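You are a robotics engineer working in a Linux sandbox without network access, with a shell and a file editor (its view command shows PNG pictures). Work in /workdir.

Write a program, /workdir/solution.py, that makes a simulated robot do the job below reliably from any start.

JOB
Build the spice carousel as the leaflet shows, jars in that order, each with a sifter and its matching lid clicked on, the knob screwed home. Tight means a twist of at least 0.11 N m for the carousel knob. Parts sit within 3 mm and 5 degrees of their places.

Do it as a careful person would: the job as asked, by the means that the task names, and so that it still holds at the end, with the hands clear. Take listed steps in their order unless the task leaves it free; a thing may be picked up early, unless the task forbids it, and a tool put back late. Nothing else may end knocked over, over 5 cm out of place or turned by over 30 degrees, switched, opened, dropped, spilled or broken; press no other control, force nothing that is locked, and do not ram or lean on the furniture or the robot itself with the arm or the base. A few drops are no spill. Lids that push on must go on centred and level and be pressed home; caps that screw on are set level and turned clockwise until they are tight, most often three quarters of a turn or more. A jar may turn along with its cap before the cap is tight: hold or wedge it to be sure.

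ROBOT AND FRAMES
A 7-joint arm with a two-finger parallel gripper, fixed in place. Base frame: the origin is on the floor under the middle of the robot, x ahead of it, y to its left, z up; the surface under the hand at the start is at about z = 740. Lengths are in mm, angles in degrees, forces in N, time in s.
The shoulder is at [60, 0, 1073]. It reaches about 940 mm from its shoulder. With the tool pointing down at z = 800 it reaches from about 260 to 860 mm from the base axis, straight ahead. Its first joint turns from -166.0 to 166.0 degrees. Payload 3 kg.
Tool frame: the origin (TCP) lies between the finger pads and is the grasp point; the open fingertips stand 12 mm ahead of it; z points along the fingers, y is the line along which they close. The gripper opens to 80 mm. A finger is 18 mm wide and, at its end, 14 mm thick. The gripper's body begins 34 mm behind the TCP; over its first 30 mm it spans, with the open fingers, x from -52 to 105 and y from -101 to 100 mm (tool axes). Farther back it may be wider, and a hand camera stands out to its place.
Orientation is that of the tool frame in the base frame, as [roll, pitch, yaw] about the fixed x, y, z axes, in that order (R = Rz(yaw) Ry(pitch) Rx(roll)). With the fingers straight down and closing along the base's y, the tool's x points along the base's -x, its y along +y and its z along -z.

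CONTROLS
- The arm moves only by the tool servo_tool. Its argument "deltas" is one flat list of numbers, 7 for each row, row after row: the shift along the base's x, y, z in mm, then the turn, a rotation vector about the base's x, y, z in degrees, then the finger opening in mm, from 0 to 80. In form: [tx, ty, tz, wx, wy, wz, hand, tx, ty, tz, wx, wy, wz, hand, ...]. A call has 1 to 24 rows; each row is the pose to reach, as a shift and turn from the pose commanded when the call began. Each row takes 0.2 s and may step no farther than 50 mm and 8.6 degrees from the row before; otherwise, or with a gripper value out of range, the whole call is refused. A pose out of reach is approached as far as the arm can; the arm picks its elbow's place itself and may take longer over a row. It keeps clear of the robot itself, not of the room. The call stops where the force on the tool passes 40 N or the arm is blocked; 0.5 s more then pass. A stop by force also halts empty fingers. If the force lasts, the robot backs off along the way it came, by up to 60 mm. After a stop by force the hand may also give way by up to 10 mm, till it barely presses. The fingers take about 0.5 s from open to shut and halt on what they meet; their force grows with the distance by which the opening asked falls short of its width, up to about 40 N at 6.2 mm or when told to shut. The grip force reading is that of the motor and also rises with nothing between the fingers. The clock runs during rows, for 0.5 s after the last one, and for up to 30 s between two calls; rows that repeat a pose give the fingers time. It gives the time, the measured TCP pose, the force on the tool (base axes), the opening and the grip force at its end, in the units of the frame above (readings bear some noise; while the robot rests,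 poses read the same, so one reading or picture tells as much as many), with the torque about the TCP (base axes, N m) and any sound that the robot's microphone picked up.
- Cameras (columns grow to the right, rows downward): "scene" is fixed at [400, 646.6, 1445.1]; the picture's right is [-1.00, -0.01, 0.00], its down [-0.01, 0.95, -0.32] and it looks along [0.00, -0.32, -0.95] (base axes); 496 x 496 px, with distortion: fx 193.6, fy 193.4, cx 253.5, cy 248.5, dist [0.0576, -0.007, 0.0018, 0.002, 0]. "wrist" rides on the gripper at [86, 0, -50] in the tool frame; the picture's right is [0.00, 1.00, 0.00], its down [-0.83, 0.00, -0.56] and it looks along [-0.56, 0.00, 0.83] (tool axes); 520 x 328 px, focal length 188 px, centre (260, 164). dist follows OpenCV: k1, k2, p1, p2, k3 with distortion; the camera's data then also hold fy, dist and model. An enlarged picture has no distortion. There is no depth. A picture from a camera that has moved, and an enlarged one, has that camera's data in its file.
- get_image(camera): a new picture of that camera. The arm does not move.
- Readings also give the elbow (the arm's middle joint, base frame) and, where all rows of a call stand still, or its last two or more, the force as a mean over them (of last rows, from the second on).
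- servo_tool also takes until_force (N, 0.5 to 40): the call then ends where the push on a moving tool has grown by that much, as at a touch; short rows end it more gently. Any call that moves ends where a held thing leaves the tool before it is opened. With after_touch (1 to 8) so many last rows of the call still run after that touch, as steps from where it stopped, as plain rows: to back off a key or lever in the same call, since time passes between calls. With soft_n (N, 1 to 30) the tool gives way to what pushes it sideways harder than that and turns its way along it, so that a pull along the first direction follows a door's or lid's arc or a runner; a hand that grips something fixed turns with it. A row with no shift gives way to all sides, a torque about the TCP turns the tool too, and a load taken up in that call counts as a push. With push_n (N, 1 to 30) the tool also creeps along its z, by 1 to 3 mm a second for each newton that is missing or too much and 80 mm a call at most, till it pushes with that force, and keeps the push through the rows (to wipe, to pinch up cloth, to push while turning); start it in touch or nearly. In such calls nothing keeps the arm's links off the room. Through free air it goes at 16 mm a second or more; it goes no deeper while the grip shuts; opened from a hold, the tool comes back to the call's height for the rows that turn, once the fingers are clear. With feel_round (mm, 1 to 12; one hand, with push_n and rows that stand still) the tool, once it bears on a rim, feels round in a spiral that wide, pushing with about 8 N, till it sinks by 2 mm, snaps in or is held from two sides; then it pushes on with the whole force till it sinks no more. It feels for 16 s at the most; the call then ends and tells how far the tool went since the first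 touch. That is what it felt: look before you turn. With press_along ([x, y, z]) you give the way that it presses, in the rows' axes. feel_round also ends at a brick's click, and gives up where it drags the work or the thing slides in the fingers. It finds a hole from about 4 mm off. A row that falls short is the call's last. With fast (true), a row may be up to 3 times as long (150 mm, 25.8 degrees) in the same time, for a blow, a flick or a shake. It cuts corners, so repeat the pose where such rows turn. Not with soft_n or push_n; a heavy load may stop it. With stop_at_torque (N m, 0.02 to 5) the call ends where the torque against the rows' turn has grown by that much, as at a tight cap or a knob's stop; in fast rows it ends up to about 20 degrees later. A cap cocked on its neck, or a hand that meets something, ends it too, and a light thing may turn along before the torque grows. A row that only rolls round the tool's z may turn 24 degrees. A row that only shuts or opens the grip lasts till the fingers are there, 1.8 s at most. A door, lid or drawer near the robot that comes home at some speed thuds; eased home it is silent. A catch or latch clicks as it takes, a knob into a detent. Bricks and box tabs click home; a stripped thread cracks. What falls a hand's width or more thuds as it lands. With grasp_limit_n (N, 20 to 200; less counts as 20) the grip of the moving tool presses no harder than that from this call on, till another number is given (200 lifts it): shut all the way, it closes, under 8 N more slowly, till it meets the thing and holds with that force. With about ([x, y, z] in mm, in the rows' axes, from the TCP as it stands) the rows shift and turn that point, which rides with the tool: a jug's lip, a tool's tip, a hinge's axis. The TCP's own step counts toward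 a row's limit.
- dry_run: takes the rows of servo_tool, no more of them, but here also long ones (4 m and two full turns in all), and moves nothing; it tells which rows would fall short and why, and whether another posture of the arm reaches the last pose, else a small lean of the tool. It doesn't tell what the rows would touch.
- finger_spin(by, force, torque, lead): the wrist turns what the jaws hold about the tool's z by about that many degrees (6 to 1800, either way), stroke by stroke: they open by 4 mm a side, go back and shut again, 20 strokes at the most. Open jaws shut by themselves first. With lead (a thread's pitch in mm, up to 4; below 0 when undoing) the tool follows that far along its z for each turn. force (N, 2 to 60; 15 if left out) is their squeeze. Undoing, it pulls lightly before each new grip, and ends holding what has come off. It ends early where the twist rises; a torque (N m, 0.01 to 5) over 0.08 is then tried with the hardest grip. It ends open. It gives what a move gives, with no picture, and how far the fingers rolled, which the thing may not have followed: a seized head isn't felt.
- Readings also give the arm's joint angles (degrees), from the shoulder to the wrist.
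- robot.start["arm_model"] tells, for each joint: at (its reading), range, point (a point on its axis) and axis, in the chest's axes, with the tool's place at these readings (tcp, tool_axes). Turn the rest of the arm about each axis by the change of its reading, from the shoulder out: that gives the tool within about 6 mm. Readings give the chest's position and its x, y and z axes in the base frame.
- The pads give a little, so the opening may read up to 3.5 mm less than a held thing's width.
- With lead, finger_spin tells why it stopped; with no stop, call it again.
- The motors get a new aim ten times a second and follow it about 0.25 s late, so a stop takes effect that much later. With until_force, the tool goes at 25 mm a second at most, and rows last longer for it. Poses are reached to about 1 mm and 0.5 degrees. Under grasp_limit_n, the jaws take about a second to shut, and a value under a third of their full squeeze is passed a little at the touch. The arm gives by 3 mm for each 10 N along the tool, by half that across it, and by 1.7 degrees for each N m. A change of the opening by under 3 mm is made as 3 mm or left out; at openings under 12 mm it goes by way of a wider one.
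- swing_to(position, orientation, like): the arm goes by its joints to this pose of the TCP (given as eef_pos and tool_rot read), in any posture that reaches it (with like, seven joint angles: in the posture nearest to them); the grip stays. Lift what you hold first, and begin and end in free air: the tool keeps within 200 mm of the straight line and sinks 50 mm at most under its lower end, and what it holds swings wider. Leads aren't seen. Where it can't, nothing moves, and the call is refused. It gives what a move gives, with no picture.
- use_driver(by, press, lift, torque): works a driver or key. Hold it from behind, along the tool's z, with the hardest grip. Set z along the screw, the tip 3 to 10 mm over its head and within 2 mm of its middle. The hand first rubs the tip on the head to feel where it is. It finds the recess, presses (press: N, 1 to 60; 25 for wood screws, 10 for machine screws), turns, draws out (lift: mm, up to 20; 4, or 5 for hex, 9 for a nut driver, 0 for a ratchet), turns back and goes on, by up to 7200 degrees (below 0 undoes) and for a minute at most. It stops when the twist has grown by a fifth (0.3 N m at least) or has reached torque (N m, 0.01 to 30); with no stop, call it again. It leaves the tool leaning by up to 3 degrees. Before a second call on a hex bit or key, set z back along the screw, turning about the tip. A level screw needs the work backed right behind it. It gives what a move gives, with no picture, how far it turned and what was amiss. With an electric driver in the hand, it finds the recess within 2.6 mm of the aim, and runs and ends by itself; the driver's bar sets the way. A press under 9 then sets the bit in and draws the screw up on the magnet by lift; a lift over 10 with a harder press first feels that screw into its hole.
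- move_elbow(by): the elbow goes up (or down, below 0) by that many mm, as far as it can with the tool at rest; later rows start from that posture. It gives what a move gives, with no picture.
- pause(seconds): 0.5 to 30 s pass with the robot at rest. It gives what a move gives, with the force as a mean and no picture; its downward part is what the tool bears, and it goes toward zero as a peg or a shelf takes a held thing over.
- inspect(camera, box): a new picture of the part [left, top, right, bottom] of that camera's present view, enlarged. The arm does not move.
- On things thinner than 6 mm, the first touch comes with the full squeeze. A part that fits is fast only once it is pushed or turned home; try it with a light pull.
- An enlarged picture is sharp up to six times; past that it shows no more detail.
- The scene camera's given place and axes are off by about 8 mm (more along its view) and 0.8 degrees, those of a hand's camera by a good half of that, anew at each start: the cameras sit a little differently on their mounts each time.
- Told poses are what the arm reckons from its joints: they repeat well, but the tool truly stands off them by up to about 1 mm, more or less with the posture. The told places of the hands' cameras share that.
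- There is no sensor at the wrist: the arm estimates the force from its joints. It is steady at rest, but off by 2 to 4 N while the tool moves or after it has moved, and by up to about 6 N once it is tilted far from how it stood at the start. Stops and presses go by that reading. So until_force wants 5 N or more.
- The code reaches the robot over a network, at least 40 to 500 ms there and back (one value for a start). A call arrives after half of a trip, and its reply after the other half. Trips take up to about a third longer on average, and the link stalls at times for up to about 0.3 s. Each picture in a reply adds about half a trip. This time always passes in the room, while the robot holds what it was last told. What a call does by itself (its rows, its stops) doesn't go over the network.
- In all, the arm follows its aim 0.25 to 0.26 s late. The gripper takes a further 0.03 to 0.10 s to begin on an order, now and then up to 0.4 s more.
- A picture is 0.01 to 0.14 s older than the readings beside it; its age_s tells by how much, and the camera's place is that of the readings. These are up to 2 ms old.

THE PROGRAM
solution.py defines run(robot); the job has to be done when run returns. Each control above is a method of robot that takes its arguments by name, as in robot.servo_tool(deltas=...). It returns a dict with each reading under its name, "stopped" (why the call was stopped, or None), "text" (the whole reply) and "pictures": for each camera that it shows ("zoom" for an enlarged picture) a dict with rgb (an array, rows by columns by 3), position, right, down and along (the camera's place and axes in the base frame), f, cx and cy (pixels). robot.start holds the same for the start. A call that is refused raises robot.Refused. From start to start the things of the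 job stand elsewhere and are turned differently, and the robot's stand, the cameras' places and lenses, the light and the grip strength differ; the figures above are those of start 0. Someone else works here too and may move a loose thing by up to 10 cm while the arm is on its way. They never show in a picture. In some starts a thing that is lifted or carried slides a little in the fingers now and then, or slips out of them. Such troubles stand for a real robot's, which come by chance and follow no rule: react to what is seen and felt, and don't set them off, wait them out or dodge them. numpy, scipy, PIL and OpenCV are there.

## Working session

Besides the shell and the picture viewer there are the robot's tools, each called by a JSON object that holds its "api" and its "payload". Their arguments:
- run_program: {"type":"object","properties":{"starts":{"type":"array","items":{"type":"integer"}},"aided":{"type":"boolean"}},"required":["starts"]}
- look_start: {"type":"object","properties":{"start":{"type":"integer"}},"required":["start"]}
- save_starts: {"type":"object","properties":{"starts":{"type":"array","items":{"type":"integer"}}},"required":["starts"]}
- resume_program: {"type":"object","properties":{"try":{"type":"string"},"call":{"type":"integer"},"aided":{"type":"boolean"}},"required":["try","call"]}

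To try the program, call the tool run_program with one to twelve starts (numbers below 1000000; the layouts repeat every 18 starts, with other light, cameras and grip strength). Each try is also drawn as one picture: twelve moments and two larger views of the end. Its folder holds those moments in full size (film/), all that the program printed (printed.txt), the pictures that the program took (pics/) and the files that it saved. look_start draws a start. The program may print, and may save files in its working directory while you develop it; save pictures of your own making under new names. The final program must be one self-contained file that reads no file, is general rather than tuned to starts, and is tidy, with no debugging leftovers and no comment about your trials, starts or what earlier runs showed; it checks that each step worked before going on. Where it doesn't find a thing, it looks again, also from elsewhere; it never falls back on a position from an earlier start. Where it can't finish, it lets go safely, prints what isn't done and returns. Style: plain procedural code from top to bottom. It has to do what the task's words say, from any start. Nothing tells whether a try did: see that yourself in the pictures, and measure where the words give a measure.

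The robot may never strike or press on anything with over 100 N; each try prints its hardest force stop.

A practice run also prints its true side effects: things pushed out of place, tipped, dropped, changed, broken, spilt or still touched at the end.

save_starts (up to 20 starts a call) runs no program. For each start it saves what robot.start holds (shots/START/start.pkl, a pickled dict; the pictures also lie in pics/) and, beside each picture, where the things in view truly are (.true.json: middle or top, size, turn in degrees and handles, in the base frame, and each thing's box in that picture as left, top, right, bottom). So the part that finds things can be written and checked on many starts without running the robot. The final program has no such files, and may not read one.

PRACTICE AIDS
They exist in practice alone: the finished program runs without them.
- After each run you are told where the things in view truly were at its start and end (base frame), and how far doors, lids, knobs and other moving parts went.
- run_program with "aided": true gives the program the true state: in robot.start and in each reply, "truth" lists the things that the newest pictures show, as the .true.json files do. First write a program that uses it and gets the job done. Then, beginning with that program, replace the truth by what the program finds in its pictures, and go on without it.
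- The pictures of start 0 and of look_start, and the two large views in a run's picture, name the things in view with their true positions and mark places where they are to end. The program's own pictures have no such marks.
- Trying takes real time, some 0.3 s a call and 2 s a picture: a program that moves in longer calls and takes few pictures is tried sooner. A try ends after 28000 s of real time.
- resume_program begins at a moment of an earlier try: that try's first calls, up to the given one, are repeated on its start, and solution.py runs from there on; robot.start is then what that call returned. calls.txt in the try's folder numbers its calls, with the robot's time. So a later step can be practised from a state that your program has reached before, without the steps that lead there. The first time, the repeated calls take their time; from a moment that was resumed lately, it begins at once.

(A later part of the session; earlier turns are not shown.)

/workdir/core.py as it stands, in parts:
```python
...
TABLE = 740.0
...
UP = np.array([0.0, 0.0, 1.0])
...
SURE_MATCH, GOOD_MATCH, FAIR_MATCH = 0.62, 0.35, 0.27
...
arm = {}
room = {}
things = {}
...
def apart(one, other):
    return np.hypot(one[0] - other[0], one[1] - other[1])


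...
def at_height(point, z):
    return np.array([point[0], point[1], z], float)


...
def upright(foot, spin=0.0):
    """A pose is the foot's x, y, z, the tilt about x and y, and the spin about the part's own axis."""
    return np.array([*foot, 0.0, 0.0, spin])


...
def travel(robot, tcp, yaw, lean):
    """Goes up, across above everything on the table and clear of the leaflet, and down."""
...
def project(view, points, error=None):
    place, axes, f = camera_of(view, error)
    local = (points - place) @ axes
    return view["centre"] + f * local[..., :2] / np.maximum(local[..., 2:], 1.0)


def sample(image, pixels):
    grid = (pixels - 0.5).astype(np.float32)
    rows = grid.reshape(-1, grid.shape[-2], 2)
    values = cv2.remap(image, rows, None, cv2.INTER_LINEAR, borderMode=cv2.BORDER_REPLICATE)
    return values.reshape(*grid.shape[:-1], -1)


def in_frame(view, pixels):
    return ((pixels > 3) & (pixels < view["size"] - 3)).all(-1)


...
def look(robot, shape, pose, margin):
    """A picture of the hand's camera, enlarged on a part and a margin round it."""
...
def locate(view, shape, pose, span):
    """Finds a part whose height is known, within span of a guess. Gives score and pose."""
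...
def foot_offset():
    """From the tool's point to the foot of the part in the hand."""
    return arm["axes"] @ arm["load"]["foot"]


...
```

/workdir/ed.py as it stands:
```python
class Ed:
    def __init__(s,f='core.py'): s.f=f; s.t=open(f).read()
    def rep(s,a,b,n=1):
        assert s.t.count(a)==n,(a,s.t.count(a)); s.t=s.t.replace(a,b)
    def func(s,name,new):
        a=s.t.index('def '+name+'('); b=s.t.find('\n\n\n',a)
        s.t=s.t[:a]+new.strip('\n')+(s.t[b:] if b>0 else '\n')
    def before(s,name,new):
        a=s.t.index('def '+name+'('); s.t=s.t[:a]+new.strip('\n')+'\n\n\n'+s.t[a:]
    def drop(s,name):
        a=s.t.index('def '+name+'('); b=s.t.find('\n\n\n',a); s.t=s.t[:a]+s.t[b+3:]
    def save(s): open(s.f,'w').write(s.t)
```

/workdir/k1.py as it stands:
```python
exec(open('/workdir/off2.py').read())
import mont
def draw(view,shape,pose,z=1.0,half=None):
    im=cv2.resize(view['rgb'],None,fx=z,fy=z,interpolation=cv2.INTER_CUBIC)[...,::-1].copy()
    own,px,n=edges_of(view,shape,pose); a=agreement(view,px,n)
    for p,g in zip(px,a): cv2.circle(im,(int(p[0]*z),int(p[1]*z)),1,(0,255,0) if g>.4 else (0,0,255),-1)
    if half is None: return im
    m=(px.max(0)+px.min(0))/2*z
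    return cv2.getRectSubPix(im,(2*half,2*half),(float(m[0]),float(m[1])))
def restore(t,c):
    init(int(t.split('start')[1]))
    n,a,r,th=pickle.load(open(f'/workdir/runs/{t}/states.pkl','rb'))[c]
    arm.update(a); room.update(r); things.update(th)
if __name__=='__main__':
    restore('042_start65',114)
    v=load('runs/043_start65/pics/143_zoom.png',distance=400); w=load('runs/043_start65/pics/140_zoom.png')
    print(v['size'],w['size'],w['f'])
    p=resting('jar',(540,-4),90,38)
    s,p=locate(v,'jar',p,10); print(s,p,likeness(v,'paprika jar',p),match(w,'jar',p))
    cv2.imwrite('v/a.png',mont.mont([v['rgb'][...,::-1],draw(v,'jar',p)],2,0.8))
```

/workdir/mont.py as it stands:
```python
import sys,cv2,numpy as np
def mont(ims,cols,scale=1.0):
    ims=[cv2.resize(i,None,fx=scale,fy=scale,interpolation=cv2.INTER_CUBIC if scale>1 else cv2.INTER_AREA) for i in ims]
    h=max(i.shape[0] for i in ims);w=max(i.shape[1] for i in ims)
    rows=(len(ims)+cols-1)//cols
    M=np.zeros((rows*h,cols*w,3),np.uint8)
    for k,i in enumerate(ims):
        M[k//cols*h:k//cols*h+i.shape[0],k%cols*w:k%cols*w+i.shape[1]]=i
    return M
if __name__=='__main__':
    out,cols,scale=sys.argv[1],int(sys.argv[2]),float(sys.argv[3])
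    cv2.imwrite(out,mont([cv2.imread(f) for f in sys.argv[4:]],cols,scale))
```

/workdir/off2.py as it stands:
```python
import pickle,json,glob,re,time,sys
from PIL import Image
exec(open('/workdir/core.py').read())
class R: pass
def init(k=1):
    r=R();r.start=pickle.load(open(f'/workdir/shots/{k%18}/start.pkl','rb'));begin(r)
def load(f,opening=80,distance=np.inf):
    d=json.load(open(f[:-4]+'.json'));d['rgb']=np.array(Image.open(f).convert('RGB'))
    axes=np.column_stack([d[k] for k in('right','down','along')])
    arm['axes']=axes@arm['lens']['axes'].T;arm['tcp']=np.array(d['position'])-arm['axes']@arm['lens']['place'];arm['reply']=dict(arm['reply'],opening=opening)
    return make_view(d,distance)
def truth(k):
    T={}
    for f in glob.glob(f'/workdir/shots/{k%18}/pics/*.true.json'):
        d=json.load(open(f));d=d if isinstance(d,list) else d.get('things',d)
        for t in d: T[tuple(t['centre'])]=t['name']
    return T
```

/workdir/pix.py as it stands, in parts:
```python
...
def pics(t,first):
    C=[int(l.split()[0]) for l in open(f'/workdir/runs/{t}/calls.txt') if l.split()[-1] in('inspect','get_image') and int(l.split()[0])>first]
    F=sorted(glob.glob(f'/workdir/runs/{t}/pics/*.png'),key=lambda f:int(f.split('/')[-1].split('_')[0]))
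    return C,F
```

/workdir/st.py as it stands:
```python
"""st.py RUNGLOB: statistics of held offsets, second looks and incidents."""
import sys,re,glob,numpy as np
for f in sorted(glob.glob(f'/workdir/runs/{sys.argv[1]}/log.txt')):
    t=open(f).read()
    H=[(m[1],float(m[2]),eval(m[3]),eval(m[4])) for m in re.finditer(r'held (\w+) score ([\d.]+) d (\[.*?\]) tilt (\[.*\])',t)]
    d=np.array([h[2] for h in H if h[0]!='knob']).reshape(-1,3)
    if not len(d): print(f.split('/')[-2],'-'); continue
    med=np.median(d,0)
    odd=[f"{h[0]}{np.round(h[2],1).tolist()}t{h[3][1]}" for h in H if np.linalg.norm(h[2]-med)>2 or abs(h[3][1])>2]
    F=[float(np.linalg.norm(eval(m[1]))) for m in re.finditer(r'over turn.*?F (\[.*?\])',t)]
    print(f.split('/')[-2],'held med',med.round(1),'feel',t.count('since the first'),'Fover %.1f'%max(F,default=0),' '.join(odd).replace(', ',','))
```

View /workdir/v/a.png

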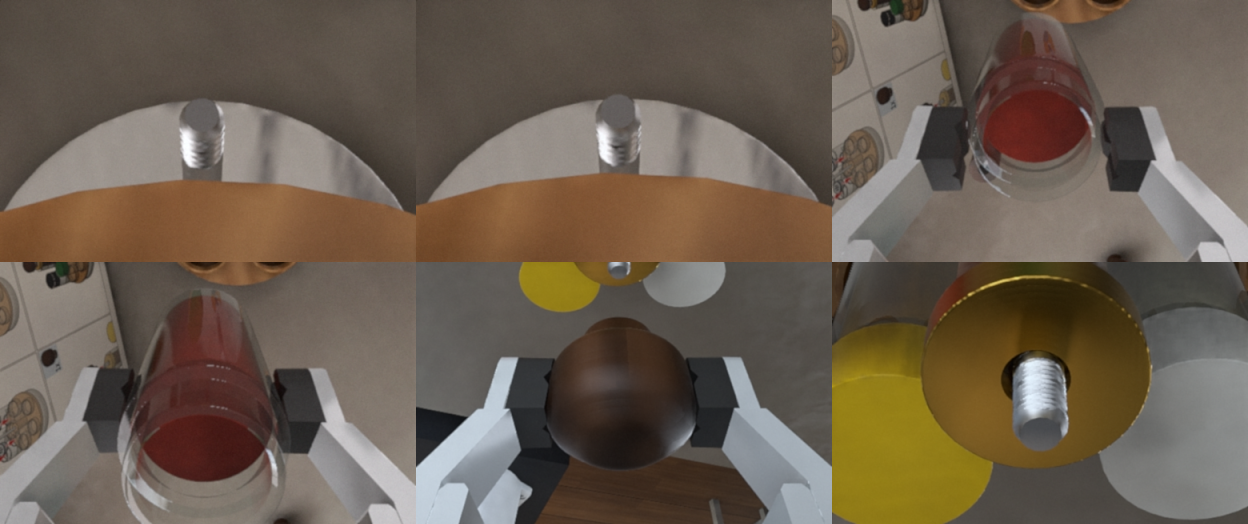

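```bash
cd /workdir && python st.py '042*'; python st.py '050*'; python - <<'E'
import re,glob,numpy as np
from collections import defaultdict
A=defaultdict(list)
for f in glob.glob('runs/05[02]*/log.txt')+glob.glob('runs/042*/log.txt'):
    t=open(f).read()
    for m in re.finditer(r'held \w+ score.*\n.*see (\w+) 7 score ([\d.]+) d \[(.*?), (.*?),',t):
        A[m[1]].append((np.hypot(float(m[3]),float(m[4])),float(m[2]),f[5:16]))
for k,a in A.items():
    print(k,len(a),'d',np.percentile([x[0] for x in a],[50,90,98]).round(1),'score',np.percentile([x[1] for x in a],[0,2,10,50]).round(2),[(round(float(d),1),s,f) for d,s,f in sorted(a,reverse=True)[:4]])
E
cat > m13.py <<'E'
exec(open('/workdir/k1.py').read().split("if __name__")[0])
restore('052_start66',63)
v=load('runs/052_start66/pics/121_zoom.png',opening=27.6,distance=130)
goal=upright(at_height(things['base'],TABLE))
for span in(1,2,3,7):
    s,p=locate(v,'rod',goal,span); print(span,'%.2f'%s,(p-goal)[:2].round(1),p[:2].round(1))
E
OMP_NUM_THREADS=1 python m13.py
```

```text
042_start54 held med [ 0.2 -0.4 -0.3] feel 1 Fover 4.6 
042_start55 held med [ 0.5  0.1 -0.6] feel 1 Fover 3.5 
042_start56 held med [-0.2 -0.1  0.2] feel 0 Fover 3.7 collar[1.4,0.6,-1.0]t0.0 knob[2.5,0.2,-1.4]t0.0
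042_start57 held med [ 0.3 -0.  -0.3] feel 0 Fover 3.2 knob[0.1,0.3,-0.3]t2.6
042_start58 held med [ 1.2  0.9 -2.4] feel 1 Fover 4.4 jar[7.5,-0.7,0.7]t-5.1 jar[2.8,-0.1,-4.8]t0.0
042_start59 held med [ 0.5  0.4 -1.1] feel 1 Fover 2.6 knob[-1.0,2.4,-0.6]t6.1 knob[2.7,0.6,-1.8]t0.0
042_start60 held med [ 0.5  0.4 -1.1] feel 3 Fover 3.5 knob[3.7,-0.7,-1.4]t0.0
042_start61 held med [ 0.3  0.1 -0.8] feel 5 Fover 17.0 
042_start62 held med [ 0.4  0.1 -0.9] feel 1 Fover 3.1 ring[1.7,0.5,-2.6]t0.0 knob[2.4,0.6,-0.6]t0.0
042_start63 -
042_start64 held med [ 0.4  0.2 -1.1] feel 0 Fover 4.1 knob[4.9,-0.1,-1.8]t-6.4 knob[0.1,-0.4,-0.8]t3.2
042_start65 held med [-0.1  0.1  0.2] feel 0 Fover 2.3 
050_start66 held med [ 0.1 -0.3 -0.1] feel 0 Fover 2.2 
050_start67 held med [ 0.6  0.5 -0.8] feel 0 Fover 2.3 
050_start68 held med [ 0.6  0.3 -0.8] feel 0 Fover 4.3 
050_start69 held med [ 0.5  0.  -1.2] feel 1 Fover 2.7 
050_start70 held med [ 0.5  0.3 -1. ] feel 0 Fover 3.6 
050_start71 held med [ 0.2 -0.1 -0.6] feel 0 Fover 4.6 sifter[-0.9,-0.3,-0.2]t3.0
050_start72 held med [ 0.4  0.7 -0.7] feel 1 Fover 3.9 
050_start73 held med [ 0.1 -0.1 -0.5] feel 0 Fover 3.4 collar[1.8,0.2,-1.7]t0.0
050_start74 held med [ 0.5  0.2 -0.8] feel 0 Fover 3.7 
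050_start75 held med [ 0.8 -0.2 -1.4] feel 0 Fover 4.7 
050_start76 held med [-0.4  0.1  0.1] feel 0 Fover 2.5 
050_start77 held med [ 1.2  0.  -2.2] feel 1 Fover 3.4 
rod 166 d [0.5 1.4 5.6] score [0.09 0.4  0.52 0.74] [(7.5, 0.63, '042_start59'), (7.0, 0.39, '042_start64'), (5.9, 0.4, '052_start66'), (5.9, 0.09, '042_start57')]
pocket 163 d [0.6 1.5 2.3] score [0.7  0.75 0.78 0.83] [(3.1, 0.78, '042_start56'), (2.9, 0.86, '052_start81'), (2.8, 0.88, '042_start61'), (2.3, 0.84, '042_start61')]
jar 160 d [1.  1.8 2.6] score [0.62 0.63 0.68 0.76] [(3.6, 0.69, '042_start62'), (2.9, 0.85, '042_start56'), (2.8, 0.86, '042_start62'), (2.6, 0.77, '052_start81')]
sifter 156 d [1.3 2.7 3.2] score [0.77 0.79 0.82 0.88] [(4.1, 0.88, '050_start71'), (3.3, 0.91, '050_start68'), (3.2, 0.91, '052_start81'), (3.2, 0.88, '042_start62')]
1 0.44 [0.1 0.4] [714.5  30.9]
2 0.44 [0.1 0.4] [714.5  30.9]
3 0.44 [0.1 0.4] [714.5  30.9]
7 0.40 [-5.7 -1.5] [708.7  29.1]
```

```bash
cd /workdir && python - <<'E'
from ed import Ed
e=Ed()
e.rep('''    score, found = locate(look(robot, target, goal, 10), target, goal, 7)
''','''    view = look(robot, target, goal, 10)
    score, found = max((locate(view, target, goal, span) for span in (2, 7)), key=lambda fit: fit[0] - 0.02 * apart(fit[1], goal))
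''')
e.rep('''        if score < FAIR_MATCH:
            break
        arm["load"]["foot"] = (pose[:3] - arm["tcp"]) @ arm["axes"]
        if abs(tilt) <''','''        if score < FAIR_MATCH:
            break
        sunk = arm["tcp"][2] + foot_offset()[2] - pose[2]
        arm["load"]["foot"] = (pose[:3] - arm["tcp"]) @ arm["axes"]
        if sunk > 7:
            break
        if abs(tilt) <''')
e.rep('travel(robot, spot + UP * (hold + 20), yaw, lean)','travel(robot, spot + UP * (hold + 30), yaw, lean)')
e.save()
E
python - <<'E'
import ast,re
s=open('/workdir/core.py').read(); t=ast.parse(s)
names=[n.name for n in t.body if isinstance(n,(ast.FunctionDef,ast.ClassDef))]+[x.id for n in t.body if isinstance(n,ast.Assign) for tt in n.targets for x in ast.walk(tt) if isinstance(x,ast.Name)]
print('unused:',[n for n in names if len(re.findall(r'\b'+n+r'\b',s))<2])
for f in [n for n in t.body if isinstance(n,ast.FunctionDef)]:
    st={x.id for x in ast.walk(f) if isinstance(x,ast.Name) and isinstance(x.ctx,ast.Store)}|{a.arg for a in f.args.args}
    ld={x.id for x in ast.walk(f) if isinstance(x,ast.Name) and isinstance(x.ctx,ast.Load)}
    if st-ld-{'_'}: print(f.name,st-ld-{'_'})
print([(i+1,len(l)) for i,l in enumerate(s.split('\n')) if len(l)>125])
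E
```

```text
unused: ['run']
[(912, 128), (968, 126), (1109, 130)]
```

```bash
cd /workdir && cat > m14.py <<'E'
exec(open('/workdir/k1.py').read().split("if __name__")[0])
T={}
for f in sorted(glob.glob('runs/05[02]*/states.pkl')+glob.glob('runs/042*/states.pkl')):
    t=f.split('/')[1]; T[int(t.split('start')[1])%18]=t
ims=[]
for k in sorted(T):
    t=T[k]; S=pickle.load(open(f'runs/{t}/states.pkl','rb')); restore(t,min(S))
    foot,axes=room['leaflet']
    u,s=np.meshgrid(np.arange(215,40,-.8),np.arange(105,0,-.8))
    best=None
    for sign in (1,):
        P=foot+(-u[...,::-1]*sign)[...,None]*axes[0]+s[...,None]*axes[1]
        for f in sorted(glob.glob(f'runs/{t}/pics/*.png'),key=lambda f:int(f.split('/')[-1].split('_')[0]))[:30]:
            if 'scene' in f: continue
            v=load(f); px=project(v,P); cover=in_frame(v,px).mean()
            area=np.abs(np.cross(px[0,-1]-px[0,0],px[-1,0]-px[0,0]))
            if cover>.85 and (best is None or area>best[0]): best=(area,sample(v['rgb'],px))
    im=np.ascontiguousarray(best[1][...,::-1]); im=np.clip(im*(230/np.percentile(im,90)),0,255).astype(np.uint8)
    cv2.putText(im,str(k),(3,14),0,.5,(255,0,0),2); ims.append(im)
cv2.imwrite('v/a.png',mont.mont(ims,6,1))
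print(sorted(T))
E
OMP_NUM_THREADS=1 python m14.py 2>&1 | grep -v Deprec
```

```text
  area=np.abs(np.cross(px[0,-1]-px[0,0],px[-1,0]-px[0,0]))
[0, 1, 2, 3, 4, 5, 6, 7, 8, 9, 10, 11, 12, 13, 14, 15, 16, 17]
```

View /workdir/v/a.png

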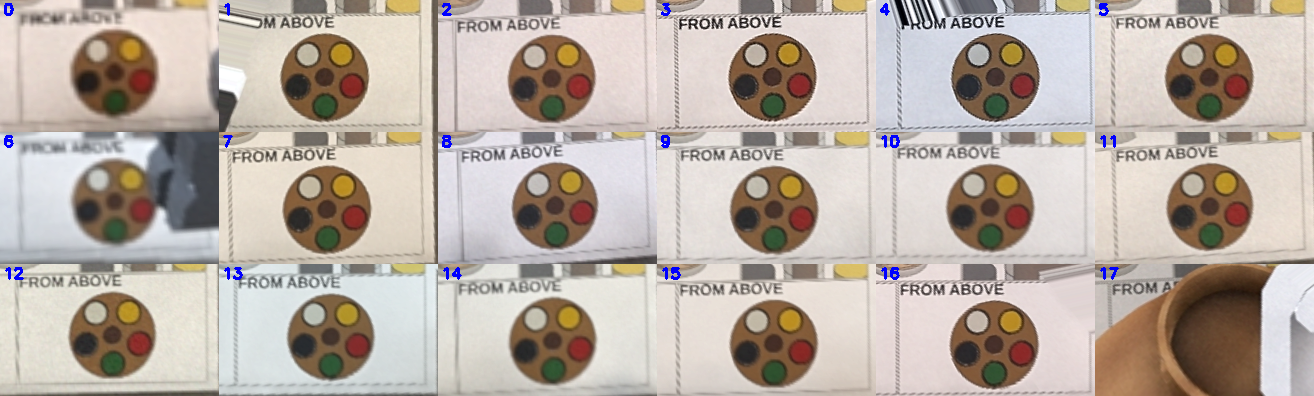

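```bash
cd /workdir && sed -i 's/for k in sorted(T):/for k in [17]:/; s/\[:30\]/[:24]/; s/mont.mont(ims,6,1)/mont.mont(ims,1,1.5)/' m14.py && OMP_NUM_THREADS=1 python m14.py 2>&1 | tail -1; python - <<'E'
from ed import Ed
e=Ed()
e.rep('''    score, found = max((locate(view, target, goal, span) for span in (2, 7)), key=lambda fit: fit[0] - 0.02 * apart(fit[1], goal))
''','''    fits = [locate(view, target, goal, span) for span in (2, 7)]
    score, found = max(fits, key=lambda fit: fit[0] - 0.02 * apart(fit[1], goal))
''')
e.rep('''            plan = dict(yaw=yaw, lean=lean, opening=opening, offset=tcp - pose[:3], turn=sign * turn, tilt=sign * (tilt - turn))
''','''            plan = dict(yaw=yaw, lean=lean, opening=opening, offset=tcp - pose[:3],
                        turn=sign * turn, tilt=sign * (tilt - turn))
''')
e.rep('''                    arm["load"] = dict(name=name, foot=foot, spin=close[5] - yaw, lean=lean - plan["turn"], tilt=plan["tilt"])
''','''                    arm["load"] = dict(name=name, foot=foot, spin=close[5] - yaw,
                                       lean=lean - plan["turn"], tilt=plan["tilt"])
''')
e.rep('''        if sunk > 7:
            break
        if abs(tilt) < (4 if shape in ("sifter", "knob") else 2):
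            return
        if shape == "knob":
            break
''','''        if sunk < 7 and abs(tilt) < (4 if shape in ("sifter", "knob") else 2):
            return
        if sunk >= 7 or shape == "knob":
            break
''')
e.save()
E
cp core.py solution.py && python -c "import ast;ast.parse(open('solution.py').read());print('ok')"; grep -n "open(\|pickle\|import " solution.py; sed -n '/^def measure_load/,/^def lower/p' solution.py; md5sum solution.py
```

```text
[0, 1, 2, 3, 4, 5, 6, 7, 8, 9, 10, 11, 12, 13, 14, 15, 16, 17]
ok
2:import cv2
3:import numpy as np
4:from scipy.optimize import least_squares
5:from scipy.spatial.transform import Rotation
def measure_load(robot, shape):
    """Sees how the part sits in the fingers, and turns the hand until the part is level."""
    for _ in range(3):
        if not holding(shape):
            raise Trouble("it slipped out")
        score, pose = fit_load(look(robot, shape, upright(arm["tcp"] + foot_offset()), 11), shape)
        tilt = pose[3:5] @ level(arm["yaw"] + 90)[:2]
        if score < FAIR_MATCH:
            break
        sunk = arm["tcp"][2] + foot_offset()[2] - pose[2]
        arm["load"]["foot"] = (pose[:3] - arm["tcp"]) @ arm["axes"]
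        if sunk < 7 and abs(tilt) < (4 if shape in ("sifter", "knob") else 2):
            return
        if sunk >= 7 or shape == "knob":
            break
        arm["load"]["lean"] = arm["lean"] - tilt
        follow(robot, (arm["tcp"], arm["yaw"], arm["load"]["lean"]))
    raise Trouble("it sits badly in the fingers")


def line_up(robot, name):
    """Brings the held part's foot just above what it goes onto, measuring both in pictures from one place."""
    shape, seat = shape_of(name), seat_of(name)
    target = ONTO.get(shape, "rod")
    goal = upright(at_height(seat, TABLE + SEAT[target]))
    hold, lean = -foot_offset()[2], arm["load"]["lean"]
    posts = np.array([post for post in posts_of(name) if apart(post, seat) > 8 or post[2] > 30])
    lowest = at_height(seat, max(seat[2] + hold, LOWEST_ON_ROD))
    beyond = 18 if shape in ONTO else RADIUS[shape] + (-10 if shape == "knob" else 25)
    gap, yaw = choose_yaw(lowest, lean, WIDTH[shape] + 9, posts, beyond=beyond, enough=12)
    if gap < 0:
        raise Trouble("the hand can't get at its place")
    travel(robot, at_height(seat, CLEAR + 6 + hold) + level(yaw) * beyond, yaw, lean)
    measure_load(robot, shape)

    view = look(robot, target, goal, 10)
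    fits = [locate(view, target, goal, span) for span in (2, 7)]
    score, found = max(fits, key=lambda fit: fit[0] - 0.02 * apart(fit[1], goal))
    if score < FAIR_MATCH:
        raise Trouble(f"the {target} isn't where it was")
    if target == "rod":
        move_carousel(found, things["deck"][5])
    else:
        turn = np.cross(goal[:3] - things["base"][:3], found[:3] - goal[:3])[2] / POCKET_CIRCLE ** 2
        move_carousel(things["base"], things["deck"][5] + np.degrees(turn))
    over = found[:3] + UP * (HEIGHT[target] + 5) - foot_offset()
    shift(robot, at_height(over, arm["tcp"][2]) - arm["tcp"], rest=0)
    shift(robot, over + UP * 3 - arm["tcp"], step=25)
    shift(robot, over - arm["tcp"])


def lower(robot, shape):
16aa7dd42ac3bc095261c76c99ab06dc  solution.py
```

View /workdir/v/a.png

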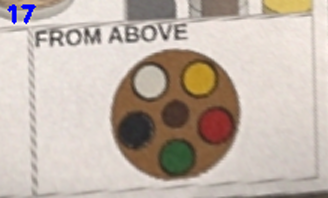

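```bash
cd /workdir && md5sum core.py solution.py && wc -l solution.py && python3 -m py_compile solution.py && echo ok
```

```text
16aa7dd42ac3bc095261c76c99ab06dc  core.py
16aa7dd42ac3bc095261c76c99ab06dc  solution.py
1241 solution.py
ok
```

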